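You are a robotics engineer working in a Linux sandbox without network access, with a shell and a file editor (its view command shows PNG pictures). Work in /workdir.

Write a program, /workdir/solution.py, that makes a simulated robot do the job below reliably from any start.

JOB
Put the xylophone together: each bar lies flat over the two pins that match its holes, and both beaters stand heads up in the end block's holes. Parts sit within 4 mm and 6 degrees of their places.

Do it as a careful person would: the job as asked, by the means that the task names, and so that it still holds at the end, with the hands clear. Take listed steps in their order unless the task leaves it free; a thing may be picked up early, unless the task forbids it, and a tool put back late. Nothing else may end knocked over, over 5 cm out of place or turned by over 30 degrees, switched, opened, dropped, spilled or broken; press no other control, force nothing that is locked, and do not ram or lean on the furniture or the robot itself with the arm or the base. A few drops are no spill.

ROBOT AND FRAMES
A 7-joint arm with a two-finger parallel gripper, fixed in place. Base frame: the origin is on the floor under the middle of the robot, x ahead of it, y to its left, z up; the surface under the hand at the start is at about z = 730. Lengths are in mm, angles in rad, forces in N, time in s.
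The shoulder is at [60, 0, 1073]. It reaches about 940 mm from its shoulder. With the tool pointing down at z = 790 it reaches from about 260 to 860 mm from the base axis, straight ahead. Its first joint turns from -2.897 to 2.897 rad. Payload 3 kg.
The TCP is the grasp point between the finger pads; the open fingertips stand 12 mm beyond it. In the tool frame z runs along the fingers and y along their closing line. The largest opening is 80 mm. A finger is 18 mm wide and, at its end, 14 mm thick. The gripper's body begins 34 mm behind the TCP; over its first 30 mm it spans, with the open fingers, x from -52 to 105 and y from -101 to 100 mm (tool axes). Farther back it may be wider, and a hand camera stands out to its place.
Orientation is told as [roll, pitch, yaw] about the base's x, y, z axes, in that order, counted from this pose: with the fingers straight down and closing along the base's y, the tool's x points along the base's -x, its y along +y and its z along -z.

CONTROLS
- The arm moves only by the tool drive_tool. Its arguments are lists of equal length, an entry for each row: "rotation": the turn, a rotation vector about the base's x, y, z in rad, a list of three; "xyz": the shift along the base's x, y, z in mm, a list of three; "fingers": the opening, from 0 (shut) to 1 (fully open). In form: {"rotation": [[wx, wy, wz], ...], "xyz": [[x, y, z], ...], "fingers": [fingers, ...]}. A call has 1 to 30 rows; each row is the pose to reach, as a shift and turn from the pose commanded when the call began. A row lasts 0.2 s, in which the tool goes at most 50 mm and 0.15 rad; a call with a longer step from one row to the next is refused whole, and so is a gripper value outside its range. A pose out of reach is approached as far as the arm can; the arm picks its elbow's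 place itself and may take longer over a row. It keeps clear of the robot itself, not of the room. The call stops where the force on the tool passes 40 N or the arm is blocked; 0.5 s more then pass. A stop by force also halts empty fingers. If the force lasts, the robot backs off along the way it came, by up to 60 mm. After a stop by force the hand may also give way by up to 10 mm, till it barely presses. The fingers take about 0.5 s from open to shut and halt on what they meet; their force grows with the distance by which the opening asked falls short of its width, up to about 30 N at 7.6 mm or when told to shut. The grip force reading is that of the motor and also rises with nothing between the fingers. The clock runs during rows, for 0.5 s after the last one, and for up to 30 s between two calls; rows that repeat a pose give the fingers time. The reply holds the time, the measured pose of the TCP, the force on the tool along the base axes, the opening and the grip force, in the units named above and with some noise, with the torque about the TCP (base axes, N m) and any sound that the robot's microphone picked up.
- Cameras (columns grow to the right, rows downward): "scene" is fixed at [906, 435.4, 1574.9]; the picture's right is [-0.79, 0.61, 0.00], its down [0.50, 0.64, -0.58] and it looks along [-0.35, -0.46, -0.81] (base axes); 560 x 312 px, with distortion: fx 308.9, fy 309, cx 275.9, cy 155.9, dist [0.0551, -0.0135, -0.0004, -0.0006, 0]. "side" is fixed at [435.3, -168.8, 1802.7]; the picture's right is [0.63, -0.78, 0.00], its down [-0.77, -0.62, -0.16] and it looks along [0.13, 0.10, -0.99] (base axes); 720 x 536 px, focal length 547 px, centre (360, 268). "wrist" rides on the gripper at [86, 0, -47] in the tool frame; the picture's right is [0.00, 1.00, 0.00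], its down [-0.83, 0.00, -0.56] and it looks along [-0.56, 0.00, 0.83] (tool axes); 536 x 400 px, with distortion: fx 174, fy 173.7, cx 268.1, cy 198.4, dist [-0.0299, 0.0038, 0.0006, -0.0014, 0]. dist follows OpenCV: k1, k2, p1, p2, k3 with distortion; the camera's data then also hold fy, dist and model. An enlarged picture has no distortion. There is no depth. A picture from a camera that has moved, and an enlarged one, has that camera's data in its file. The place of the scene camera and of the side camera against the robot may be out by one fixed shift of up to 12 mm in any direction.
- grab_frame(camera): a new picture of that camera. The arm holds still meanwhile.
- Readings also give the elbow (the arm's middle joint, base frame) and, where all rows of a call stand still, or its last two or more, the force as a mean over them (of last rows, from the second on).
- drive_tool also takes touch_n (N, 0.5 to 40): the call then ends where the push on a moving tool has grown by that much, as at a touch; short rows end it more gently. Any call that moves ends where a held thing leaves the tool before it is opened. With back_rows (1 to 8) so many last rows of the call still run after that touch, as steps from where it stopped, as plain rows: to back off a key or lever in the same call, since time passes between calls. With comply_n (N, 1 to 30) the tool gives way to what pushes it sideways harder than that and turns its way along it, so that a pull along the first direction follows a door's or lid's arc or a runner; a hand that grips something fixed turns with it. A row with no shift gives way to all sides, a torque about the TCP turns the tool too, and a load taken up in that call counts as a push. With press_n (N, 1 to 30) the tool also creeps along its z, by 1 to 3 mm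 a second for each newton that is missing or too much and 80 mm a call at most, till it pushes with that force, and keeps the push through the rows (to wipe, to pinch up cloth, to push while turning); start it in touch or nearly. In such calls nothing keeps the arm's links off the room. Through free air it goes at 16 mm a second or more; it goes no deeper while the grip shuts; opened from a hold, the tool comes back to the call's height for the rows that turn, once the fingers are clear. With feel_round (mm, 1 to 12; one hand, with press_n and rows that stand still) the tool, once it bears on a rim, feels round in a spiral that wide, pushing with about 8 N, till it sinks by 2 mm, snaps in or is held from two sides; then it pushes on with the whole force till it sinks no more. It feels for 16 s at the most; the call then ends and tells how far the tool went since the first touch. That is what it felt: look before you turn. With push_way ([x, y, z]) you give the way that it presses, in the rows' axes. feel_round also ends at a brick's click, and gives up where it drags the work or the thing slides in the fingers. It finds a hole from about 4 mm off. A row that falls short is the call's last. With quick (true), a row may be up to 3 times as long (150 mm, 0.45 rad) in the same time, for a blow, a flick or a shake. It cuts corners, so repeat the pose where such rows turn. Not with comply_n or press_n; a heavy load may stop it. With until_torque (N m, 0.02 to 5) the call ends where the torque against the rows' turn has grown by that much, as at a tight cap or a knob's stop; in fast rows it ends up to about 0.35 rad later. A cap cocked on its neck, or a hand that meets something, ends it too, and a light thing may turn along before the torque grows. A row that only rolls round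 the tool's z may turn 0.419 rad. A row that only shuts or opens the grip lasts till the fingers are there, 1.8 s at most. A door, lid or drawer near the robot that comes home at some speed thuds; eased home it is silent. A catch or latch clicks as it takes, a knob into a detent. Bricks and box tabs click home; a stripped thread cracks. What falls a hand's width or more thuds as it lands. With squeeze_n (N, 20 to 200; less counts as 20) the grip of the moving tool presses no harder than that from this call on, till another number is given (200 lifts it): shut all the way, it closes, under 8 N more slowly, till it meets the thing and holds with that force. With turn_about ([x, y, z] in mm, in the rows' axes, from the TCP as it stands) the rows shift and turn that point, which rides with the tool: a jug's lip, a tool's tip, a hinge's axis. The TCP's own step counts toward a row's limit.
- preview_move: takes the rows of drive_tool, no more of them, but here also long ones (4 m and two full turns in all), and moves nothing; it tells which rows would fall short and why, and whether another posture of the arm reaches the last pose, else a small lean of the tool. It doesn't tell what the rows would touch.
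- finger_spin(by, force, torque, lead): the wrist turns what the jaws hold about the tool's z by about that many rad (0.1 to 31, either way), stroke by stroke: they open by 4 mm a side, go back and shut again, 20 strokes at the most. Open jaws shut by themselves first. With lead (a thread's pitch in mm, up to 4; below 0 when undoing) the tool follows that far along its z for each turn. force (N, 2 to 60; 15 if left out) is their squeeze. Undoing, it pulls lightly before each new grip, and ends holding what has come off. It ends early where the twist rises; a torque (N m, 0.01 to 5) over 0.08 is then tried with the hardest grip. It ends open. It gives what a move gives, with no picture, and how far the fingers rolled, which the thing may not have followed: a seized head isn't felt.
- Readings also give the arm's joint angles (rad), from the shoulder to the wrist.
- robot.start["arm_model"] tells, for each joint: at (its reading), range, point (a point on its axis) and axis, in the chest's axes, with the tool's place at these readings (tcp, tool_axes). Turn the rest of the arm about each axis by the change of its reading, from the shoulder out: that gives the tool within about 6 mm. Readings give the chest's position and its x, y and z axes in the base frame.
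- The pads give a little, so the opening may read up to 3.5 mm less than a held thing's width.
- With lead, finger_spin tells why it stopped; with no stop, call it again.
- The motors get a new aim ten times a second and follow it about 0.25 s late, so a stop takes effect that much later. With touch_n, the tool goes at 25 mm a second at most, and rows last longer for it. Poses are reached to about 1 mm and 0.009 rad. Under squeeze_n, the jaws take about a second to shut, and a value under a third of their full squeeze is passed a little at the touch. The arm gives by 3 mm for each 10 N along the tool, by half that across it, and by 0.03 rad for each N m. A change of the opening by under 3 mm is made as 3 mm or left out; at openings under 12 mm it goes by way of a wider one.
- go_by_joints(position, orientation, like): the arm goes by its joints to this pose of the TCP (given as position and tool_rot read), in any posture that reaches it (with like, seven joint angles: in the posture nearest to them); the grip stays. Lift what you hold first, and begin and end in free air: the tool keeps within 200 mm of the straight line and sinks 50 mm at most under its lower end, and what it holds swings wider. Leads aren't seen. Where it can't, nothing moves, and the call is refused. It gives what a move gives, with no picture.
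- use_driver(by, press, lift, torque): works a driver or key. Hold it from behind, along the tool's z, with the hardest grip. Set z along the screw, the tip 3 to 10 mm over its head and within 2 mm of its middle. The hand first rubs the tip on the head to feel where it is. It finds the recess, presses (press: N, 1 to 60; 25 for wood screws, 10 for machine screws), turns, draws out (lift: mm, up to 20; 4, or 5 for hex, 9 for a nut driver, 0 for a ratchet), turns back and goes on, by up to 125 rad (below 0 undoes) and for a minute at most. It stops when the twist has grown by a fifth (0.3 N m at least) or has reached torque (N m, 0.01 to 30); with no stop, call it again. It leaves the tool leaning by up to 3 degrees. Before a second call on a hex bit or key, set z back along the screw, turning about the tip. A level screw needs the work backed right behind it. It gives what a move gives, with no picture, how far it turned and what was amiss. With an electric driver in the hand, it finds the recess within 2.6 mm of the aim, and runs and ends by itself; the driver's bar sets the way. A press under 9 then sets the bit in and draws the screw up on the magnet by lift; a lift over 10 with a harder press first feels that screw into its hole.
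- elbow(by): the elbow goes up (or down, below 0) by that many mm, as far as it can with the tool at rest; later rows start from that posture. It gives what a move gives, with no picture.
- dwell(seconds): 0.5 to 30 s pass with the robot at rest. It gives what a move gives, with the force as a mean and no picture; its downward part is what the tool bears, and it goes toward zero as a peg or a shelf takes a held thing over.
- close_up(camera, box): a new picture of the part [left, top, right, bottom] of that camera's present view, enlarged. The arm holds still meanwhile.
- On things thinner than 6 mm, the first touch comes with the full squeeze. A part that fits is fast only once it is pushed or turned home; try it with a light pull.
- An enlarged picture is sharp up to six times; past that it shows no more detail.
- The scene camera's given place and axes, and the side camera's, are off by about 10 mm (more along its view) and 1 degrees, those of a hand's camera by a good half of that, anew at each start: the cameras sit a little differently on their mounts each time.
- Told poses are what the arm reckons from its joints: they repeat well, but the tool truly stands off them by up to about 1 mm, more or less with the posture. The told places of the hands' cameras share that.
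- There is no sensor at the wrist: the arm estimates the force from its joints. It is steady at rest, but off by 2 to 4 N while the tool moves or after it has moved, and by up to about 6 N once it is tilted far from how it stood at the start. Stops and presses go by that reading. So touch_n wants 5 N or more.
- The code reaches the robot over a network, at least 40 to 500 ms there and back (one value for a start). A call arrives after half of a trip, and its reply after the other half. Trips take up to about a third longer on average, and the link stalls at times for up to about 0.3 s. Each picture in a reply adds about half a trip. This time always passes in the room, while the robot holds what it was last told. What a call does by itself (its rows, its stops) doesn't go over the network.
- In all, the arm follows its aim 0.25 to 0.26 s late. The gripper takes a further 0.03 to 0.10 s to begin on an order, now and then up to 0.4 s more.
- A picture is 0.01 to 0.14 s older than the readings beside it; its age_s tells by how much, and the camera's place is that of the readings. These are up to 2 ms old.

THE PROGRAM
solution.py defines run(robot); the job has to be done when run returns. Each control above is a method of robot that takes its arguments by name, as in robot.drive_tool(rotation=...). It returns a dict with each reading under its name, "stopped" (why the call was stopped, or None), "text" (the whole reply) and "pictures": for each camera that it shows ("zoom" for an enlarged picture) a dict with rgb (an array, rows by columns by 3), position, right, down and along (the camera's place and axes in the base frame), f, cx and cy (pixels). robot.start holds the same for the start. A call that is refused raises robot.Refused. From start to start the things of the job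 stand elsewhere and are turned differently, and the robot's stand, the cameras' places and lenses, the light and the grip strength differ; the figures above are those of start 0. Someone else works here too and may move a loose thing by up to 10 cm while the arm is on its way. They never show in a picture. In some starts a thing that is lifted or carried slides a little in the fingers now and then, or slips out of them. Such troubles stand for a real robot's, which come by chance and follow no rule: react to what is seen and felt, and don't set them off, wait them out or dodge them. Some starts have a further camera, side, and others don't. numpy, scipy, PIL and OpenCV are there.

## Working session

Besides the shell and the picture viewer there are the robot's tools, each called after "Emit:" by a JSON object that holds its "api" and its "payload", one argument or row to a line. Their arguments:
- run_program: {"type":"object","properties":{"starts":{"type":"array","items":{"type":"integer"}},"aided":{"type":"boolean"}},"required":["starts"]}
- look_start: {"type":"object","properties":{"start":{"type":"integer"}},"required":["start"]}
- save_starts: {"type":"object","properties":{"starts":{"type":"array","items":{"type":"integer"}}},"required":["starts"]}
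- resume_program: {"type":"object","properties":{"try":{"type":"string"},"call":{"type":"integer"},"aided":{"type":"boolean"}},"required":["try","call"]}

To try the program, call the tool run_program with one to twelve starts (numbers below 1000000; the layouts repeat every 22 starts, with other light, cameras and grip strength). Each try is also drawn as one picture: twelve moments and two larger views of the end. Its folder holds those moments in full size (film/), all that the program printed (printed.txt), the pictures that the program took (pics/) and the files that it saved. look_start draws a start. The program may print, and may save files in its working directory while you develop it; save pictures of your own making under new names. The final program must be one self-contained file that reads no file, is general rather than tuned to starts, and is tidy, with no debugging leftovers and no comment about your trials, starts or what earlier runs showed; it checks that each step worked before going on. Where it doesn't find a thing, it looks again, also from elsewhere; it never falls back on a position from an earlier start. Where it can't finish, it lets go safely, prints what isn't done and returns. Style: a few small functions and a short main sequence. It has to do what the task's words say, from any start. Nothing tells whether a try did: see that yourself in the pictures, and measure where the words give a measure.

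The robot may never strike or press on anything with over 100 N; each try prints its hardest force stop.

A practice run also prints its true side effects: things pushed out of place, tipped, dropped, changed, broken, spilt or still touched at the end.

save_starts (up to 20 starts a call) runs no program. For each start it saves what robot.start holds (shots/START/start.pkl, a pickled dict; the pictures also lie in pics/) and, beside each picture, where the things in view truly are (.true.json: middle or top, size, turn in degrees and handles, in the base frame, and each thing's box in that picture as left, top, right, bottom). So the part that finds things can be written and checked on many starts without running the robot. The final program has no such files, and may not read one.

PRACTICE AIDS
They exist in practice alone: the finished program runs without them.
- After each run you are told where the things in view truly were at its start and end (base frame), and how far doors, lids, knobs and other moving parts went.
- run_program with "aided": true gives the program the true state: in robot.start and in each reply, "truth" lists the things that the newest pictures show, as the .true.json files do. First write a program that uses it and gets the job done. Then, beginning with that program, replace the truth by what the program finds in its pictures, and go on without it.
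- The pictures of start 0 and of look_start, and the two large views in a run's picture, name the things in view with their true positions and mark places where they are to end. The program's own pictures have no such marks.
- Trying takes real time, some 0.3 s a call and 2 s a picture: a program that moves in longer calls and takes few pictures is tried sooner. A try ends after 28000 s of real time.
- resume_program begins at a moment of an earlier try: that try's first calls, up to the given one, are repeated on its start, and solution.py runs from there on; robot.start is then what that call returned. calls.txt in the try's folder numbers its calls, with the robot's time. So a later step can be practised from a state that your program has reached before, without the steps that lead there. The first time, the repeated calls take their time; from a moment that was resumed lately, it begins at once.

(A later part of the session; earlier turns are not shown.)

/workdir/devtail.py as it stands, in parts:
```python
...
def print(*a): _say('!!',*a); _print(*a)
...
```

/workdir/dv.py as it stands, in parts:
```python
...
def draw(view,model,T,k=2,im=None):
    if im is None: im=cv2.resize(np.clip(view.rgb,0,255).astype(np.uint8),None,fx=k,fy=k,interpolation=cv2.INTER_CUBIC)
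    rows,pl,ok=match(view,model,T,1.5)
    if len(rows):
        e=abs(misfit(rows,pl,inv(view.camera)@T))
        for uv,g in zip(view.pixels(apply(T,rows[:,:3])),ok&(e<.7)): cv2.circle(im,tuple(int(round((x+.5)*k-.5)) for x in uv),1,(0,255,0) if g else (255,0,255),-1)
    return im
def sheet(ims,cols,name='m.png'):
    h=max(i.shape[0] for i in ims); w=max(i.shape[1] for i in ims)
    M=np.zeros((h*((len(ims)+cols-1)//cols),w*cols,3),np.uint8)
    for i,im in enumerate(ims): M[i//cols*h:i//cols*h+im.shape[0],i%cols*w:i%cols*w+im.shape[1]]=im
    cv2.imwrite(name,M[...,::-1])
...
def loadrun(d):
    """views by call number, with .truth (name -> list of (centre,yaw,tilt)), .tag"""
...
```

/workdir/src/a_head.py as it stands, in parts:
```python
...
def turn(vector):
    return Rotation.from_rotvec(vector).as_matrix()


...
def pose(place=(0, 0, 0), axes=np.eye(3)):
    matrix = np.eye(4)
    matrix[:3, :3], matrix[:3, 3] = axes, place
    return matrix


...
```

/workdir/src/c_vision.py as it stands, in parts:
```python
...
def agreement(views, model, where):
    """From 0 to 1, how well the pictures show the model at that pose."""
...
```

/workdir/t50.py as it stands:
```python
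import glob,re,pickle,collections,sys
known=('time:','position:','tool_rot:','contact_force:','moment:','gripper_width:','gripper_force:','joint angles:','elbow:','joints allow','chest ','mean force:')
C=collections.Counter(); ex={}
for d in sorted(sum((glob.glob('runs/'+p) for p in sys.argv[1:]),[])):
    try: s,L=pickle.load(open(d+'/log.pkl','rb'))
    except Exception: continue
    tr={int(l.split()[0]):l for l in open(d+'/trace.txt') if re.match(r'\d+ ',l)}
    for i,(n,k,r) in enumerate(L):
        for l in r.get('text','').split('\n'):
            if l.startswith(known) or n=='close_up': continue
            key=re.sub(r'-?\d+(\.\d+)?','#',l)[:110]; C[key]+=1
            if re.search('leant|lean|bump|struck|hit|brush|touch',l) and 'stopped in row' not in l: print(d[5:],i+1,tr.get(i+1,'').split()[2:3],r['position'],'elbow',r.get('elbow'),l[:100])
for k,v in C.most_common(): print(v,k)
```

Emit:
{"api": "run_program", "payload": {
  "starts": [909862,912345,6005,6000,6001,132608,6007,478572]
}}

```text
start 909862: the program ran to its end; ended at 414 s after 200 calls; force stops 0; side effects: none; picture: runs/042_start909862/film.png
truly, at the start (base frame, mm): red xylophone bar middle [597.0, 165.0, 755.0], turned -90.0 degrees; orange xylophone bar middle [662.0, -425.0, 755.0], turned -90.0 degrees; yellow xylophone bar middle [727.0, 165.0, 755.0], turned -90.0 degrees; green xylophone bar middle [532.0, -425.0, 755.0], turned -90.0 degrees; teal xylophone bar middle [727.0, -425.0, 755.0], turned -90.0 degrees; blue xylophone bar middle [532.0, 165.0, 755.0], turned -90.0 degrees; purple xylophone bar middle [597.0, -425.0, 755.0], turned -90.0 degrees; pink xylophone bar middle [662.0, 165.0, 755.0], turned -90.0 degrees; xylophone beater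 middle [793.0, 155.0, 762.0], turned 0.0 degrees; xylophone beater middle [793.0, -415.0, 762.0], turned 180.0 degrees; xylophone frame middle [677.0, -130.0, 774.0], turned -90.0 degrees; plywood board middle [657.0, -130.0, 746.0], turned -90.0 degrees
truly, at the end (base frame, mm): red xylophone bar middle [678.0, 7.0, 788.0], turned -180.0 degrees; orange xylophone bar middle [677.0, -30.0, 788.0], turned 0.0 degrees; yellow xylophone bar middle [677.0, -67.0, 788.0], turned 180.0 degrees; green xylophone bar middle [678.0, -104.0, 788.0], turned 0.0 degrees; teal xylophone bar middle [677.0, -141.0, 788.0], turned 0.0 degrees; blue xylophone bar middle [677.0, -178.0, 788.0], turned 180.0 degrees; purple xylophone bar middle [677.0, -215.0, 788.0], turned 0.0 degrees; pink xylophone bar middle [677.0, -251.0, 788.0], turned -180.0 degrees; xylophone beater middle [649.0, -290.0, 830.0], turned -112.0 degrees; xylophone beater middle [706.0, -289.0, 830.0], turned 17.0 degrees; xylophone frame middle [677.0, -130.0, 774.0], turned -90.0 degrees; plywood board middle [657.0, -130.0, 746.0], turned -90.0 degrees
truly, parts that move: top right linen drawer slides from 0 (shut) to 304 (open) mm: 0 at the start, 0 to 0 on the way, 0 at the end
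the xylophone is together

start 912345: the program ran to its end; ended at 546 s after 237 calls; force stops 0; side effects: none; picture: runs/042_start912345/film.png
truly, at the start (base frame, mm): red xylophone bar middle [597.0, 165.0, 755.0], turned -90.0 degrees; orange xylophone bar middle [662.0, -425.0, 755.0], turned -90.0 degrees; yellow xylophone bar middle [727.0, 165.0, 755.0], turned -90.0 degrees; green xylophone bar middle [532.0, -425.0, 755.0], turned -90.0 degrees; teal xylophone bar middle [727.0, -425.0, 755.0], turned -90.0 degrees; blue xylophone bar middle [532.0, 165.0, 755.0], turned -90.0 degrees; purple xylophone bar middle [597.0, -425.0, 755.0], turned -90.0 degrees; pink xylophone bar middle [662.0, 165.0, 755.0], turned -90.0 degrees; xylophone beater middle [793.0, 155.0, 762.0], turned 0.0 degrees; xylophone beater middle [793.0, -415.0, 762.0], turned 180.0 degrees; xylophone frame middle [677.0, -130.0, 774.0], turned -90.0 degrees; plywood board middle [657.0, -130.0, 746.0], turned -90.0 degrees
truly, at the end (base frame, mm): red xylophone bar middle [677.0, 7.0, 788.0], turned 180.0 degrees; orange xylophone bar middle [677.0, -30.0, 788.0], turned 0.0 degrees; yellow xylophone bar middle [678.0, -67.0, 788.0], turned 180.0 degrees; green xylophone bar middle [677.0, -104.0, 788.0], turned 0.0 degrees; teal xylophone bar middle [678.0, -140.0, 788.0], turned 0.0 degrees; blue xylophone bar middle [678.0, -178.0, 788.0], turned 180.0 degrees; purple xylophone bar middle [677.0, -214.0, 788.0], turned 0.0 degrees; pink xylophone bar middle [677.0, -251.0, 788.0], turned -180.0 degrees; xylophone beater middle [649.0, -287.0, 830.0], turned -113.0 degrees; xylophone beater middle [705.0, -287.0, 830.0], turned 26.0 degrees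; xylophone frame middle [677.0, -130.0, 774.0], turned -90.0 degrees; plywood board middle [657.0, -130.0, 746.0], turned -90.0 degrees
truly, parts that move: top right linen drawer slides from 0 (shut) to 304 (open) mm: 0 at the start, 0 to 0 on the way, 0 at the end
the xylophone is together

start 6005: the program ran to its end; ended at 370 s after 201 calls; force stops 0; side effects: none; picture: runs/042_start6005/film.png
truly, at the start (base frame, mm): red xylophone bar middle [547.0, 115.0, 755.0], turned -90.0 degrees; orange xylophone bar middle [612.0, -475.0, 755.0], turned -90.0 degrees; yellow xylophone bar middle [677.0, 115.0, 755.0], turned -90.0 degrees; green xylophone bar middle [482.0, -475.0, 755.0], turned -90.0 degrees; teal xylophone bar middle [677.0, -475.0, 755.0], turned -90.0 degrees; blue xylophone bar middle [482.0, 115.0, 755.0], turned -90.0 degrees; purple xylophone bar middle [547.0, -475.0, 755.0], turned -90.0 degrees; pink xylophone bar middle [612.0, 115.0, 755.0], turned -90.0 degrees; xylophone beater middle [743.0, 105.0, 762.0], turned 0.0 degrees; xylophone beater middle [743.0, -465.0, 762.0], turned 180.0 degrees; xylophone frame middle [627.0, -180.0, 774.0], turned -90.0 degrees; plywood board middle [607.0, -180.0, 746.0], turned -90.0 degrees
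truly, at the end (base frame, mm): red xylophone bar middle [628.0, -43.0, 788.0], turned 180.0 degrees; orange xylophone bar middle [627.0, -80.0, 788.0], turned 0.0 degrees; yellow xylophone bar middle [628.0, -117.0, 788.0], turned 180.0 degrees; green xylophone bar middle [627.0, -153.0, 788.0], turned 0.0 degrees; teal xylophone bar middle [627.0, -191.0, 788.0], turned 0.0 degrees; blue xylophone bar middle [627.0, -228.0, 788.0], turned -180.0 degrees; purple xylophone bar middle [627.0, -265.0, 788.0], turned 0.0 degrees; pink xylophone bar middle [627.0, -302.0, 788.0], turned -180.0 degrees; xylophone beater middle [601.0, -339.0, 830.0], turned -113.0 degrees; xylophone beater middle [655.0, -339.0, 830.0], turned 21.0 degrees; xylophone frame middle [627.0, -180.0, 774.0], turned -90.0 degrees; plywood board middle [607.0, -180.0, 746.0], turned -90.0 degrees
truly, parts that move: top right linen drawer slides from 0 (shut) to 304 (open) mm: 0 at the start, 0 to 0 on the way, 0 at the end
the xylophone is together

start 6000: the program ran to its end; ended at 970 s after 344 calls; force stops 0; side effects: none; picture: runs/042_start6000/film.png
truly, at the start (base frame, mm): red xylophone bar middle [597.0, 215.0, 755.0], turned -90.0 degrees; orange xylophone bar middle [662.0, -375.0, 755.0], turned -90.0 degrees; yellow xylophone bar middle [727.0, 215.0, 755.0], turned -90.0 degrees; green xylophone bar middle [532.0, -375.0, 755.0], turned -90.0 degrees; teal xylophone bar middle [727.0, -375.0, 755.0], turned -90.0 degrees; blue xylophone bar middle [532.0, 215.0, 755.0], turned -90.0 degrees; purple xylophone bar middle [597.0, -375.0, 755.0], turned -90.0 degrees; pink xylophone bar middle [662.0, 215.0, 755.0], turned -90.0 degrees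; xylophone beater middle [793.0, 205.0, 762.0], turned 0.0 degrees; xylophone beater middle [793.0, -365.0, 762.0], turned 180.0 degrees; xylophone frame middle [677.0, -80.0, 774.0], turned -90.0 degrees; plywood board middle [657.0, -80.0, 746.0], turned -90.0 degrees
truly, at the end (base frame, mm): red xylophone bar middle [678.0, 57.0, 788.0], turned 180.0 degrees; orange xylophone bar middle [677.0, 20.0, 788.0], turned 0.0 degrees; yellow xylophone bar middle [678.0, -17.0, 788.0], turned -180.0 degrees; green xylophone bar middle [677.0, -53.0, 788.0], turned 0.0 degrees; teal xylophone bar middle [677.0, -91.0, 788.0], turned 0.0 degrees; blue xylophone bar middle [677.0, -127.0, 788.0], turned -180.0 degrees; purple xylophone bar middle [677.0, -164.0, 788.0], turned 0.0 degrees; pink xylophone bar middle [677.0, -202.0, 788.0], turned 180.0 degrees; xylophone beater middle [650.0, -236.0, 830.0], turned -122.0 degrees; xylophone beater middle [706.0, -236.0, 830.0], turned 27.0 degrees; xylophone frame middle [677.0, -80.0, 774.0], turned -90.0 degrees; plywood board middle [657.0, -80.0, 746.0], turned -90.0 degrees; red t-shirt middle [969.0, -367.0, 761.0], its own corners (two of the hem, then the upper outer ends) [[946.0, -396.0, 731.0], [954.0, -332.0, 731.0], [945.0, -280.0, 731.0], [1007.0, -406.0, 731.0]], the middle of its top edge [981.0, -345.0, 788.0], 20% lying open
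truly, parts that move: top right linen drawer slides from 0 (shut) to 304 (open) mm: 0 at the start, 0 to 0 on the way, 0 at the end
yellow bar: stopped in row 5: the held thing left the tool; the commanded pose is now the measured one
orange bar: it is not where it was
the xylophone is together

start 6001: the program ran to its end; ended at 411 s after 226 calls; force stops 0; side effects: none; picture: runs/042_start6001/film.png
truly, at the start (base frame, mm): red xylophone bar middle [597.0, 265.0, 755.0], turned -90.0 degrees; orange xylophone bar middle [662.0, -325.0, 755.0], turned -90.0 degrees; yellow xylophone bar middle [727.0, 265.0, 755.0], turned -90.0 degrees; green xylophone bar middle [532.0, -325.0, 755.0], turned -90.0 degrees; teal xylophone bar middle [727.0, -325.0, 755.0], turned -90.0 degrees; blue xylophone bar middle [532.0, 265.0, 755.0], turned -90.0 degrees; purple xylophone bar middle [597.0, -325.0, 755.0], turned -90.0 degrees; pink xylophone bar middle [662.0, 265.0, 755.0], turned -90.0 degrees; xylophone beater middle [793.0, 255.0, 762.0], turned 0.0 degrees; xylophone beater middle [793.0, -315.0, 762.0], turned 180.0 degrees; xylophone frame middle [677.0, -30.0, 774.0], turned -90.0 degrees; plywood board middle [657.0, -30.0, 746.0], turned -90.0 degrees
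truly, at the end (base frame, mm): red xylophone bar middle [677.0, 107.0, 788.0], turned 180.0 degrees; orange xylophone bar middle [678.0, 70.0, 788.0], turned 0.0 degrees; yellow xylophone bar middle [677.0, 33.0, 788.0], turned -180.0 degrees; green xylophone bar middle [677.0, -4.0, 788.0], turned 0.0 degrees; teal xylophone bar middle [677.0, -41.0, 788.0], turned 0.0 degrees; blue xylophone bar middle [676.0, -78.0, 788.0], turned -180.0 degrees; purple xylophone bar middle [677.0, -114.0, 788.0], turned 0.0 degrees; pink xylophone bar middle [677.0, -152.0, 788.0], turned -180.0 degrees; xylophone beater middle [647.0, -186.0, 830.0], turned -110.0 degrees; xylophone beater middle [706.0, -184.0, 830.0], turned 32.0 degrees; xylophone frame middle [677.0, -30.0, 774.0], turned -90.0 degrees; plywood board middle [657.0, -30.0, 746.0], turned -90.0 degrees
truly, parts that move: top right linen drawer slides from 0 (shut) to 304 (open) mm: 0 at the start, 0 to 0 on the way, 0 at the end
the xylophone is together

start 132608: the program ran to its end; ended at 426 s after 205 calls; force stops 0; side effects: none; picture: runs/042_start132608/film.png
truly, at the start (base frame, mm): red xylophone bar middle [547.0, 215.0, 755.0], turned -90.0 degrees; orange xylophone bar middle [612.0, -375.0, 755.0], turned -90.0 degrees; yellow xylophone bar middle [677.0, 215.0, 755.0], turned -90.0 degrees; green xylophone bar middle [482.0, -375.0, 755.0], turned -90.0 degrees; teal xylophone bar middle [677.0, -375.0, 755.0], turned -90.0 degrees; blue xylophone bar middle [482.0, 215.0, 755.0], turned -90.0 degrees; purple xylophone bar middle [547.0, -375.0, 755.0], turned -90.0 degrees; pink xylophone bar middle [612.0, 215.0, 755.0], turned -90.0 degrees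; xylophone beater middle [743.0, 205.0, 762.0], turned 0.0 degrees; xylophone beater middle [743.0, -365.0, 762.0], turned 180.0 degrees
truly, at the end (base frame, mm): red xylophone bar middle [627.0, 57.0, 788.0], turned 180.0 degrees; orange xylophone bar middle [627.0, 20.0, 788.0], turned 0.0 degrees; yellow xylophone bar middle [627.0, -17.0, 788.0], turned 180.0 degrees; green xylophone bar middle [627.0, -53.0, 788.0], turned 0.0 degrees; teal xylophone bar middle [627.0, -90.0, 788.0], turned 0.0 degrees; blue xylophone bar middle [627.0, -128.0, 788.0], turned -180.0 degrees; purple xylophone bar middle [627.0, -165.0, 788.0], turned 0.0 degrees; pink xylophone bar middle [627.0, -201.0, 788.0], turned -180.0 degrees; xylophone beater middle [599.0, -237.0, 830.0], turned -112.0 degrees; xylophone beater middle [657.0, -238.0, 830.0], turned 42.0 degrees; xylophone frame middle [627.0, -80.0, 774.0], turned -90.0 degrees; plywood board middle [607.0, -80.0, 746.0], turned -90.0 degrees; red t-shirt middle [919.0, -367.0, 761.0], its own corners (two of the hem, then the upper outer ends) [[896.0, -396.0, 731.0], [904.0, -333.0, 731.0], [895.0, -280.0, 731.0], [957.0, -406.0, 731.0]], the middle of its top edge [931.0, -346.0, 788.0], 20% lying open; folded blue t-shirt middle [897.0, -610.0, 761.0], turned -83.0 degrees; folded yellow t-shirt middle [901.0, -610.0, 740.0], turned -84.0 degrees
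truly, parts that move: top right linen drawer slides from 0 (shut) to 304 (open) mm: 0 at the start, 0 to 0 on the way, 0 at the end
the xylophone is together

start 6007: the program ran to its end; ended at 496 s after 221 calls; force stops 0; side effects: none; picture: runs/042_start6007/film.png
truly, at the start (base frame, mm): red xylophone bar middle [547.0, 265.0, 755.0], turned -90.0 degrees; orange xylophone bar middle [612.0, -325.0, 755.0], turned -90.0 degrees; yellow xylophone bar middle [677.0, 265.0, 755.0], turned -90.0 degrees; green xylophone bar middle [482.0, -325.0, 755.0], turned -90.0 degrees; teal xylophone bar middle [677.0, -325.0, 755.0], turned -90.0 degrees; blue xylophone bar middle [482.0, 265.0, 755.0], turned -90.0 degrees; purple xylophone bar middle [547.0, -325.0, 755.0], turned -90.0 degrees; pink xylophone bar middle [612.0, 265.0, 755.0], turned -90.0 degrees; xylophone beater middle [743.0, 255.0, 762.0], turned 0.0 degrees; xylophone beater middle [743.0, -315.0, 762.0], turned 180.0 degrees
truly, at the end (base frame, mm): red xylophone bar middle [627.0, 107.0, 788.0], turned -180.0 degrees; orange xylophone bar middle [627.0, 70.0, 788.0], turned 0.0 degrees; yellow xylophone bar middle [627.0, 33.0, 788.0], turned -180.0 degrees; green xylophone bar middle [627.0, -3.0, 788.0], turned 0.0 degrees; teal xylophone bar middle [627.0, -41.0, 788.0], turned 0.0 degrees; blue xylophone bar middle [627.0, -78.0, 788.0], turned 180.0 degrees; purple xylophone bar middle [628.0, -115.0, 788.0], turned 0.0 degrees; pink xylophone bar middle [627.0, -152.0, 788.0], turned -180.0 degrees; xylophone beater middle [599.0, -187.0, 830.0], turned -109.0 degrees; xylophone beater middle [656.0, -187.0, 830.0], turned 42.0 degrees;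 xylophone frame middle [627.0, -30.0, 774.0], turned -90.0 degrees; plywood board middle [607.0, -30.0, 746.0], turned -90.0 degrees; red t-shirt middle [919.0, -317.0, 761.0], its own corners (two of the hem, then the upper outer ends) [[896.0, -346.0, 731.0], [904.0, -283.0, 731.0], [895.0, -230.0, 731.0], [957.0, -356.0, 731.0]], the middle of its top edge [931.0, -296.0, 788.0], 20% lying open; folded blue t-shirt middle [907.0, -535.0, 761.0], turned -91.0 degrees; folded yellow t-shirt middle [909.0, -540.0, 740.0], turned -92.0 degrees
truly, parts that move: top right linen drawer slides from 0 (shut) to 304 (open) mm: 0 at the start, 0 to 0 on the way, 0 at the end
yellow bar: stopped in row 6: the held thing left the tool; the commanded pose is now the measured one
the xylophone is together

start 478572: the program ran to its end; ended at 455 s after 217 calls; force stops 0; side effects: none; picture: runs/042_start478572/film.png
truly, at the start (base frame, mm): red xylophone bar middle [270.0, 645.0, 755.0], turned -45.0 degrees; orange xylophone bar middle [733.0, 274.0, 755.0], turned -45.0 degrees; yellow xylophone bar middle [362.0, 737.0, 755.0], turned -45.0 degrees; green xylophone bar middle [641.0, 182.0, 755.0], turned -45.0 degrees; teal xylophone bar middle [779.0, 320.0, 755.0], turned -45.0 degrees; blue xylophone bar middle [224.0, 599.0, 755.0], turned -45.0 degrees; purple xylophone bar middle [687.0, 228.0, 755.0], turned -45.0 degrees; pink xylophone bar middle [316.0, 691.0, 755.0], turned -45.0 degrees; xylophone beater middle [415.0, 776.0, 762.0], turned 45.0 degrees; xylophone beater middle [818.0, 374.0, 762.0], turned -135.0 degrees
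truly, at the end (base frame, mm): red xylophone bar middle [438.0, 590.0, 788.0], turned -135.0 degrees; orange xylophone bar middle [465.0, 564.0, 788.0], turned 45.0 degrees; yellow xylophone bar middle [490.0, 538.0, 788.0], turned -135.0 degrees; green xylophone bar middle [516.0, 511.0, 788.0], turned 45.0 degrees; teal xylophone bar middle [543.0, 486.0, 788.0], turned 45.0 degrees; blue xylophone bar middle [568.0, 459.0, 788.0], turned -135.0 degrees; purple xylophone bar middle [594.0, 433.0, 788.0], turned 45.0 degrees; pink xylophone bar middle [621.0, 407.0, 788.0], turned -135.0 degrees; xylophone beater middle [626.0, 363.0, 830.0], turned -49.0 degrees; xylophone beater middle [666.0, 402.0, 830.0], turned 64.0 degrees; xylophone frame middle [535.0, 493.0, 774.0], turned -45.0 degrees; plywood board middle [521.0, 479.0, 746.0], turned -45.0 degrees
truly, parts that move: top right linen drawer slides from 0 (shut) to 304 (open) mm: 0 at the start, 0 to 0 on the way, 0 at the end
yellow bar: stopped in row 6: the held thing left the tool; the commanded pose is now the measured one
the xylophone is together
```

```bash
cd /workdir && python t50.py '042*'; for s in 6000 6007 478572; do echo == $s; grep -n -B9 -A7 'left the tool; the commanded pose is now the measured one$' runs/042_start$s/trace.txt | cut -c1-215; done; echo; grep -n -B4 -A22 'not where it was' runs/042_start6000/trace.txt | cut -c1-170
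```

```text
23 stopped in row #: the force on the tool changed by as much as was asked; the commanded pose now lies on the ro
3 stopped in row #: the held thing left the tool; the commanded pose is now the measured one
== 6000
146-106 drive_tool move<travel<hover_over 17 t 360.5 [727.1, 215.2, 828.4] [0.4, -1.6, -2.2] w 43.0 q [0.2, 0.8, 0.2, 1.6, -0.2, 0.8, -1.2]  
147-107 look confirm<hover_over<pick_up 246
148-    CONF yellow bar True 0.98 726.5 214.6 755.0 90.0 0.0 0.0
149-108 drive_tool move<pick_up<fit_part 3 t 362.6 [726.9, 214.9, 788.1] [-1.1, -1.0, -1.4] w 43.0 q [0.2, 0.9, 0.2, 1.5, -0.2, 0.8, -1.2]  
150-    GRASP 0.0 0.0 9.4 180.0 0.0 0.0 lean [0.0, 0.0, -1.0] open 43
151-109 drive_tool feel_to<take_hold<take_hold 7 t 364.5 [726.4, 214.5, 764.3] [-0.4, -0.7, -1.0] w 43.0 q [0.2, 0.9, 0.2, 1.5, -0.2, 0.7, -1.1]  
152-110 drive_tool grip<take_hold<take_hold 3 t 365.9 [726.4, 214.5, 764.3] [-0.2, -0.7, -0.9] w 24.0 q [0.2, 0.9, 0.2, 1.5, -0.2, 0.7, -1.1]  
153-    HOLD -0.1 0.0 9.3 180.0 0.1 0.0
154-111 drive_tool move<pick_up<fit_part 6 t 367.4 [726.6, 214.8, 812.9] [-0.8, 0.1, -2.2] w 0.0 q [0.2, 0.8, 0.2, 1.6, -0.2, 0.8, -1.1] stopped in row 5: the held thing left the tool; the commanded pose is now the 
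155:!! yellow bar: stopped in row 5: the held thing left the tool; the commanded pose is now the measured one
156-112 drive_tool grip<recover<fit_part 3 t 368.6 [726.6, 214.8, 812.9] [-1.0, 0.3, -1.7] w 0.0 q [0.2, 0.8, 0.2, 1.6, -0.2, 0.8, -1.1]  
157-113 drive_tool grip<recover<fit_part 3 t 370.0 [726.6, 214.8, 812.9] [-1.0, 0.2, -1.7] w 14.0 q [0.2, 0.8, 0.2, 1.6, -0.2, 0.8, -1.1]  
158-114 drive_tool back_off<recover<fit_part 5 t 371.6 [725.8, 214.7, 862.3] [-0.5, -0.7, -2.1] w 14.0 q [0.1, 0.7, 0.2, 1.6, -0.2, 0.9, -1.2]  
159-115 dwell wait<recover<fit_part 0 t 374.1 [726.4, 214.7, 862.7] [-0.7, -0.8, -2.3] w 14.0 q [0.1, 0.7, 0.2, 1.6, -0.2, 0.9, -1.2]  
160-116 drive_tool move<travel<face 17 t 378.1 [682.6, 217.3, 994.7] [0.7, -1.1, -1.8] w 14.0 q [0.4, 0.4, -0.0, 1.7, 0.0, 1.0, 0.3]  
161-117 look survey<find_again<fit_part 244
162-118 drive_tool move<travel<face 7 t 388.5 [727.3, 217.8, 891.8] [0.5, -1.0, -0.9] w 14.0 q [0.3, 0.7, -0.0, 1.6, 0.0, 0.9, 0.3]  
== 6007
98-64 drive_tool move<travel<hover_over 17 t 156.7 [678.2, 265.0, 829.7] [1.4, 1.3, 0.7] w 43.1 q [0.2, 0.7, 0.2, 1.7, -0.2, 0.8, -1.1]  
99-65 look confirm<hover_over<pick_up 287
100-    CONF yellow bar True 0.98 677.0 264.8 755.9 90.0 0.0 0.0
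101-66 drive_tool move<pick_up<fit_part 3 t 159.1 [677.1, 264.7, 788.4] [-1.1, 0.3, -0.1] w 43.1 q [0.2, 0.8, 0.2, 1.7, -0.2, 0.7, -1.1]  
102-    GRASP 0.0 0.0 9.4 -180.0 0.0 0.0 lean [0.0, 0.0, -1.0] open 43
103-67 drive_tool feel_to<take_hold<take_hold 7 t 161.3 [676.6, 264.7, 765.3] [-0.8, -0.9, -0.3] w 43.1 q [0.3, 0.8, 0.2, 1.7, -0.2, 0.7, -1.0]  
104-68 drive_tool grip<take_hold<take_hold 3 t 162.9 [676.6, 264.6, 765.4] [-0.9, -0.6, -0.6] w 24.1 q [0.3, 0.8, 0.2, 1.7, -0.2, 0.7, -1.0]  
105-    HOLD -0.2 0.0 9.5 180.0 0.0 0.0
106-69 drive_tool move<pick_up<fit_part 6 t 165.0 [677.6, 265.0, 814.9] [-0.5, 1.7, -0.7] w 0.0 q [0.2, 0.7, 0.2, 1.7, -0.2, 0.7, -1.1] stopped in row 6: the held thing left the tool; the commanded pose is now the m
107:!! yellow bar: stopped in row 6: the held thing left the tool; the commanded pose is now the measured one
108-70 drive_tool grip<recover<fit_part 3 t 166.3 [677.6, 265.0, 814.9] [-0.5, 1.7, -0.8] w 0.0 q [0.2, 0.7, 0.2, 1.7, -0.2, 0.7, -1.1]  
109-71 drive_tool grip<recover<fit_part 3 t 167.9 [677.6, 265.0, 814.9] [-0.6, 1.7, -0.8] w 14.0 q [0.2, 0.7, 0.2, 1.7, -0.2, 0.7, -1.1]  
110-72 drive_tool back_off<recover<fit_part 5 t 169.7 [676.9, 265.1, 864.7] [0.5, 0.6, -0.3] w 14.0 q [0.2, 0.6, 0.2, 1.7, -0.2, 0.8, -1.1]  
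111-73 dwell wait<recover<fit_part 0 t 172.4 [676.9, 265.1, 864.6] [0.4, 0.7, -0.2] w 14.0 q [0.2, 0.6, 0.2, 1.7, -0.2, 0.8, -1.1]  
112-74 drive_tool move<travel<face 17 t 176.6 [645.0, 269.0, 989.1] [0.1, 0.7, 0.5] w 14.0 q [0.4, 0.4, -0.0, 1.8, 0.0, 1.0, 0.4]  
113-75 look survey<find_again<fit_part 243
114-76 drive_tool move<travel<face 5 t 186.3 [661.9, 249.6, 952.3] [-0.7, -1.7, 0.5] w 14.0 q [0.4, 0.4, -0.0, 1.8, 0.0, 0.9, 0.4]  
== 478572
96-63 drive_tool move<travel<hover_over 18 t 147.3 [362.2, 735.5, 827.4] [0.7, -0.6, -2.5] w 43.2 q [1.0, 1.1, 0.3, 0.9, -0.2, 1.1, -1.1]  
97-64 look confirm<hover_over<pick_up 302
98-    CONF yellow bar True 1.00 361.0 736.1 754.3 135.1 0.0 0.0
99-65 drive_tool move<pick_up<fit_part 3 t 149.4 [364.0, 733.0, 787.0] [0.1, -1.6, -0.9] w 43.2 q [1.0, 1.2, 0.3, 0.9, -0.2, 1.0, -1.2]  
100-    GRASP -0.3 0.0 9.4 -180.0 6.9 0.0 lean [-0.08, 0.08, -0.99] open 43
101-66 drive_tool feel_to<take_hold<take_hold 7 t 151.5 [362.6, 735.1, 763.2] [-0.9, 0.7, -0.7] w 43.2 q [1.0, 1.3, 0.3, 0.8, -0.2, 1.0, -1.2]  
102-67 drive_tool grip<take_hold<take_hold 3 t 152.9 [362.6, 735.1, 763.3] [-0.8, 0.7, -0.4] w 24.1 q [1.0, 1.3, 0.3, 0.8, -0.2, 1.0, -1.2]  
103-    HOLD -0.8 0.0 9.1 180.0 6.8 0.0
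104-68 drive_tool move<pick_up<fit_part 6 t 154.6 [362.3, 735.2, 813.6] [-0.7, -1.5, -2.2] w 0.0 q [1.0, 1.2, 0.3, 0.9, -0.2, 1.0, -1.1] stopped in row 6: the held thing left the tool; the commanded pose is now the 
105:!! yellow bar: stopped in row 6: the held thing left the tool; the commanded pose is now the measured one
106-69 drive_tool grip<recover<fit_part 3 t 155.8 [362.3, 735.4, 813.6] [-0.6, -1.5, -2.3] w 0.0 q [1.0, 1.2, 0.3, 0.9, -0.2, 1.0, -1.1]  
107-70 drive_tool grip<recover<fit_part 3 t 157.2 [362.2, 735.4, 813.7] [-0.6, -1.5, -2.4] w 14.0 q [1.0, 1.2, 0.3, 0.9, -0.2, 1.0, -1.1]  
108-71 drive_tool back_off<recover<fit_part 5 t 159.0 [366.2, 731.1, 863.9] [-1.3, -1.7, -1.5] w 14.0 q [1.0, 1.1, 0.3, 1.0, -0.2, 1.1, -1.1]  
109-72 dwell wait<recover<fit_part 0 t 161.7 [366.1, 731.1, 863.7] [-1.2, -1.9, -1.6] w 14.0 q [1.0, 1.1, 0.3, 1.0, -0.2, 1.1, -1.1]  
110-73 drive_tool move<travel<face 18 t 165.9 [339.6, 714.1, 973.0] [-0.4, -0.1, -1.1] w 14.0 q [1.2, 0.8, 0.1, 1.1, -0.0, 1.2, 0.4]  
111-74 look survey<find_again<fit_part 340
112-75 drive_tool move<travel<face 7 t 175.3 [367.5, 735.6, 870.0] [0.4, -1.2, -3.2] w 14.0 q [1.1, 1.1, 0.1, 0.9, -0.1, 1.1, 0.4]  

205-    see_in_seat teal bar 0.96 [676.4 -90.8 787.4 -0.2 0.4 0.4] moved [-0.2 0.0 0.2 -0.0 0.4 0.4] 
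206-150 drive_tool move<travel<hover_over 18 t 476.6 [627.9, 8.2, 843.1] [0.1, -1.9, -0.2] w 28.0 q [-0.2, 0.4, 0.2, 2.1, -0.2, 0.6, -1.4]  
207-151 look confirm<hover_over<pick_up 246
208-    CONF orange bar False 0.41 633.4 -4.7 757.9 95.0 -0.0 90.0
209:!! orange bar: it is not where it was
210-152 drive_tool grip<recover<fit_part 3 t 478.1 [627.9, 8.1, 843.1] [0.1, -1.8, -0.3] w 28.0 q [-0.2, 0.4, 0.2, 2.1, -0.2, 0.6, -1.4]  
211-153 drive_tool back_off<recover<fit_part 5 t 479.7 [628.0, 10.6, 892.6] [-0.4, -1.3, -1.5] w 28.0 q [-0.2, 0.3, 0.2, 2.1, -0.2, 0.7, -1.5]  
212-154 dwell wait<recover<fit_part 0 t 482.3 [628.0, 10.8, 892.5] [-0.3, -1.4, -1.4] w 28.0 q [-0.2, 0.3, 0.2, 2.1, -0.2, 0.7, -1.5]  
213-155 drive_tool move<travel<face 18 t 486.5 [583.9, 10.6, 995.0] [0.2, -0.4, -1.6] w 28.0 q [-0.1, 0.0, 0.1, 2.3, -0.0, 0.9, 0.0]  
214-156 look survey<find_again<fit_part 244
215-157 drive_tool move<travel<face 7 t 496.8 [606.6, -103.4, 955.0] [-0.5, -0.5, -2.4] w 28.0 q [-0.2, 0.2, -0.0, 2.2, 0.0, 0.8, -0.2]  
216-158 look look_round<<genexpr><see_part 246
217-159 drive_tool move<travel<face 15 t 505.0 [614.2, -114.1, 947.1] [0.4, -0.7, -1.3] w 28.0 q [-0.1, 0.2, -0.1, 2.1, 0.0, 0.8, 1.1]  
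218-160 look look_round<<genexpr><see_part 256
219-161 drive_tool move<travel<face 20 t 513.6 [609.3, -115.5, 947.3] [0.2, -2.0, -1.5] w 28.0 q [-0.3, 0.2, 0.1, 2.2, -0.0, 0.8, -1.0]  
220-162 drive_tool move<travel<face 6 t 515.4 [609.6, -116.3, 947.3] [0.3, -0.9, -1.1] w 28.0 q [-0.3, 0.2, 0.1, 2.2, -0.0, 0.8, -1.5]  
221-163 look look_round<<genexpr><see_part 254
222-    ROUND orange bar False 0.51 634.6 -126.1 756.9 92.8 -0.1 82.4
223-164 drive_tool move<travel<face 15 t 526.4 [601.9, -33.6, 956.3] [0.6, -1.6, -2.7] w 28.0 q [-0.1, 0.1, 0.1, 2.2, -0.0, 0.8, -0.1]  
224-165 look look_round<<genexpr><see_part 247
225-166 drive_tool move<travel<face 15 t 534.1 [677.8, 57.1, 927.7] [-0.9, -0.3, -1.3] w 28.0 q [0.1, 0.4, -0.0, 1.9, 0.0, 0.8, 1.4]  
226-167 look look_round<<genexpr><see_part 254
227-168 drive_tool move<travel<face 20 t 542.8 [673.9, 55.9, 928.1] [0.1, -1.5, -0.7] w 28.0 q [-0.2, 0.4, 0.3, 1.9, -0.1, 0.8, -0.7]  
228-169 drive_tool move<travel<face 6 t 544.6 [672.7, 55.8, 927.8] [1.4, -2.3, -0.7] w 28.0 q [-0.2, 0.4, 0.3, 2.0, -0.2, 0.8, -1.1]  
229-170 look look_round<<genexpr><see_part 254
230-    ROUND orange bar False 0.57 675.3 55.5 790.3 -1.3 2.5 0.9
231-171 drive_tool move<travel<face 15 t 560.5 [669.3, 57.5, 936.1] [-1.3, -2.3, -1.6] w 28.0 q [-0.0, 0.4, 0.1, 2.0, -0.1, 0.8, 0.1]  
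```

```bash
cd /workdir && grep -n -E 'CONF|ROUND|FRAME|look survey|!!' runs/042_start6000/trace.txt | cut -c1-120 | head -70; cat dv.py
```

```text
32:    FRAME 676.2 -80.7 740.7 0.0 0.0 0.0 [0.94, 0.93, 0.91, 0.89, 0.82, 0.81, 0.83, 0.81]
34:23 look survey<get_bearings<<module> 244
36:    CONF pink bar True 0.87 662.2 214.9 753.8 90.0 0.0 0.0
38:    CONF blue bar True 1.00 531.5 214.6 754.8 90.1 0.0 0.0
40:    CONF teal bar False 0.46 530.0 214.1 744.1 90.1 0.0 0.0
42:    CONF yellow bar True 0.90 727.0 214.8 754.6 90.0 0.0 0.0
44:    CONF red bar True 0.98 596.6 214.6 755.1 90.1 0.0 0.0
46:    CONF beater False 0.45 804.6 211.9 738.5 82.4 0.0 0.0
48:    CONF beater False 0.43 804.7 211.8 738.5 82.4 0.0 0.0
50:32 look survey<get_bearings<<module> 244
52:    CONF purple bar True 0.96 596.2 -375.1 754.3 90.0 0.0 0.0
54:    CONF teal bar True 0.94 726.4 -375.1 754.3 90.0 0.0 0.0
56:    CONF green bar True 1.00 530.8 -375.3 754.8 90.0 0.0 0.0
58:    CONF orange bar False 0.67 661.2 -375.2 754.4 90.0 0.0 0.0
60:    CONF beater False 0.40 796.0 -368.7 749.2 -84.5 0.0 0.0
62:    CONF beater False 0.43 803.4 -370.9 741.0 -84.4 0.0 0.0
64:40 look survey<get_bearings<<module> 244
72:    ROUND beater True 0.90 792.2 204.8 761.2 90.1 0.2 -0.0
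79:54 look survey<get_bearings<<module> 244
87:    ROUND beater True 0.85 792.2 -365.8 761.1 -89.9 -0.3 0.0
89:63 look survey<get_bearings<<module> 244
99:    ROUND orange bar False 0.49 710.3 -67.2 761.7 85.3 -3.9 80.1
107:    ROUND orange bar True 0.74 627.8 7.6 757.2 93.6 -2.7 86.4
110:    CONF red bar True 0.96 596.4 214.2 755.3 89.9 0.0 0.0
129:    CONF purple bar True 0.93 596.2 -375.6 754.9 90.0 0.0 0.0
148:    CONF yellow bar True 0.98 726.5 214.6 755.0 90.0 0.0 0.0
155:!! yellow bar: stopped in row 5: the held thing left the tool; the commanded pose is now the measured one
161:117 look survey<find_again<fit_part 244
169:    ROUND yellow bar True 0.87 727.3 214.6 754.7 89.1 0.1 -2.1
189:    CONF teal bar True 1.00 726.0 -375.8 754.5 90.1 0.0 0.0
208:    CONF orange bar False 0.41 633.4 -4.7 757.9 95.0 -0.0 90.0
209:!! orange bar: it is not where it was
214:156 look survey<find_again<fit_part 244
222:    ROUND orange bar False 0.51 634.6 -126.1 756.9 92.8 -0.1 82.4
230:    ROUND orange bar False 0.57 675.3 55.5 790.3 -1.3 2.5 0.9
238:    ROUND orange bar False 0.63 682.2 58.8 776.4 -2.2 9.2 -1.8
240:179 look survey<find_again<fit_part 334
248:    ROUND orange bar False 0.53 671.1 59.9 774.0 2.5 -12.2 7.3
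256:    ROUND orange bar False 0.62 635.7 -110.8 750.0 91.8 -5.4 78.3
258:195 look survey<find_again<fit_part 244
266:    ROUND orange bar False 0.47 682.5 61.4 775.3 -4.2 10.9 -5.4
268:204 look survey<find_again<fit_part 244
276:    ROUND orange bar True 0.90 661.4 -374.7 754.5 89.9 -0.1 -0.3
297:    CONF green bar True 1.00 531.1 -374.9 755.3 89.9 0.0 0.0
316:    CONF blue bar True 1.00 531.2 215.0 755.1 90.0 0.0 0.0
335:    CONF pink bar True 1.00 661.3 214.5 755.1 90.1 0.0 0.0
354:    CONF beater True 0.92 791.8 -365.4 761.3 -89.9 0.0 0.0
404:    CONF beater True 0.96 792.2 205.1 761.4 90.0 0.0 0.0
471:!! the xylophone is together
import sys,glob,json,pickle,time,numpy as np,cv2
exec(''.join(open(f).read() for f in sorted(glob.glob('/workdir/src/*.py'))))
np.set_printoptions(precision=2,suppress=True,linewidth=200)
def undist(p):
    p=dict(p)
    if 'dist' in p:
        K=np.array([[p['f'],0,p['cx']],[0,p['fy'],p['cy']],[0,0,1]]); K2=K.copy(); K2[1,1]=p['f']
        p['rgb']=cv2.undistort(p['rgb'],K,np.array(p['dist']),None,K2)
    return p
def desc(T): return np.r_[T[:3,3],np.degrees(heading(T[:3,0])),np.degrees(np.arcsin(np.clip(T[2,0],-1,1))),np.degrees(np.arcsin(np.clip(T[2,1],-1,1)))]
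def draw(view,model,T,k=2,im=None):
    if im is None: im=cv2.resize(np.clip(view.rgb,0,255).astype(np.uint8),None,fx=k,fy=k,interpolation=cv2.INTER_CUBIC)
    rows,pl,ok=match(view,model,T,1.5)
    if len(rows):
        e=abs(misfit(rows,pl,inv(view.camera)@T))
        for uv,g in zip(view.pixels(apply(T,rows[:,:3])),ok&(e<.7)): cv2.circle(im,tuple(int(round((x+.5)*k-.5)) for x in uv),1,(0,255,0) if g else (255,0,255),-1)
    return im
def sheet(ims,cols,name='m.png'):
    h=max(i.shape[0] for i in ims); w=max(i.shape[1] for i in ims)
    M=np.zeros((h*((len(ims)+cols-1)//cols),w*cols,3),np.uint8)
    for i,im in enumerate(ims): M[i//cols*h:i//cols*h+im.shape[0],i%cols*w:i%cols*w+im.shape[1]]=im
    cv2.imwrite(name,M[...,::-1])
FRAME=Frame(); BARL=[Bar(*b) for b in BARS]
import re
def loadrun(d):
    """views by call number, with .truth (name -> list of (centre,yaw,tilt)), .tag"""
    start,log=pickle.load(open(d+'/log.pkl','rb')); tr=open(d+'/trace.txt').read()
    mm=re.findall(r'MOUNT (\[.*?\]) (\[.*?\])',tr)
    H0=pose(start['position'],Rotation.from_euler('xyz',start['tool_rot']).as_matrix()@FINGERS_DOWN)
    m=pose(eval(mm[-1][0]),turn(eval(mm[-1][1]))) if mm else np.eye(4)
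    ff=re.findall(r'FRAME (\S+) (\S+) (\S+) (\S+)',tr); F=None
    if ff: f=list(map(float,ff[-1])); F=pose(f[:3],turn(np.radians(f[3])*Z))
    tags=dict((int(a),b) for a,b in re.findall(r'^(\d+) look (\S+)',tr,re.M)); st=start; V={}
    class L(dict):
        def __missing__(s,n):
            st,r,k=V[n]; p=dict(r['pictures']['zoom']); p['rgb']=cv2.imdecode(p['rgb'],1)
            H=pose(st['position'],Rotation.from_euler('xyz',st['tool_rot']).as_matrix()@FINGERS_DOWN)
            v=View(p,H@m,H,[b.at(H) for b in hand_boxes(st['gripper_width'])]) if k['camera']=='wrist' else View(p,camera_pose(p))
            v.truth=r.get('truth'); v.tag=tags.get(n); v.raw=p['rgb']; s[n]=v; return v
    for i,(n,k,r) in enumerate(log,1):
        if n=='close_up': V[i]=(st,r,k)
        elif 'position' in r: st=r
    return L(),tags,m,F
def trues(v,part):
    out=[]
    for t in v.truth or []:
        if t['name']==(part.name.replace(' bar',' xylophone bar') if isinstance(part,Bar) else 'xylophone beater'):
            out.append(pose(np.array(t['centre'])+[0,0,.3],turn(np.radians(t['yaw']+(0 if isinstance(part,Bar) else 90))*Z)))
    return out
```

```bash
cd /workdir && sed -n 56,58p runs/042_start6000/trace.txt | cut -c1-100; sed -n 79,107p runs/042_start6000/trace.txt | grep -E 'look |ROUND' | cut -c1-100; python - <<'E'
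exec(open('dv.py').read())
V,tags,m,F=loadrun('runs/042_start6000')
o=[b for b in BARL if b.name.startswith('orange')][0]
ks=[k for k in sorted(tags) if 32<=k<=80]; print([(k,tags[k][:12]) for k in ks])
T=pose([661.2,-375.2,754.4],turn(np.pi/2*Z))
bad=pose([627.8,7.6,757.2],turn(np.radians(93.6)*Z)@turn(np.radians(2.7)*Y)@turn(np.radians(86.4)*X))
last=[k for k in ks if tags[k].startswith('look_round')][-3:]
ims=[draw(V[36],o,T,1),draw(V[54],o,T,1),V[63].raw]+[draw(V[k],o,bad,1) for k in last]
print(last,[agreement([V[k]],o,T) for k in (32,36,54)])
sheet(ims,3)
E
```

```text
    CONF green bar True 1.00 530.8 -375.3 754.8 90.0 0.0 0.0
36 look confirm<<genexpr><see_part 626
    CONF orange bar False 0.67 661.2 -375.2 754.4 90.0 0.0 0.0
54 look survey<get_bearings<<module> 244
56 look look_round<<genexpr><see_part 253
58 look look_round<<genexpr><see_part 255
61 look look_round<<genexpr><see_part 253
    ROUND beater True 0.85 792.2 -365.8 761.1 -89.9 -0.3 0.0
63 look survey<get_bearings<<module> 244
65 look look_round<<genexpr><see_part 248
67 look look_round<<genexpr><see_part 247
69 look look_round<<genexpr><see_part 255
72 look look_round<<genexpr><see_part 253
    ROUND orange bar False 0.49 710.3 -67.2 761.7 85.3 -3.9 80.1
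74 look look_round<<genexpr><see_part 247
76 look look_round<<genexpr><see_part 255
79 look look_round<<genexpr><see_part 253
    ROUND orange bar True 0.74 627.8 7.6 757.2 93.6 -2.7 86.4
[(32, 'survey<get_b'), (33, 'confirm<<gen'), (34, 'confirm<<gen'), (35, 'confirm<<gen'), (36, 'confirm<<gen'), (37, 'confirm<<gen'), (38, 'confirm<<gen'), (40, 'survey<get_b'), (42, 'look_round<<'), (44, 'look_round<<'), (47, 'look_round<<'), (49, 'look_round<<'), (51, 'look_round<<'), (54, 'survey<get_b'), (56, 'look_round<<'), (58, 'look_round<<'), (61, 'look_round<<'), (63, 'survey<get_b'), (65, 'look_round<<'), (67, 'look_round<<'), (69, 'look_round<<'), (72, 'look_round<<'), (74, 'look_round<<'), (76, 'look_round<<'), (79, 'look_round<<')]
[74, 76, 79] [0.7655342967389586, 0.6663344220260856, 0.671287051941911]
```

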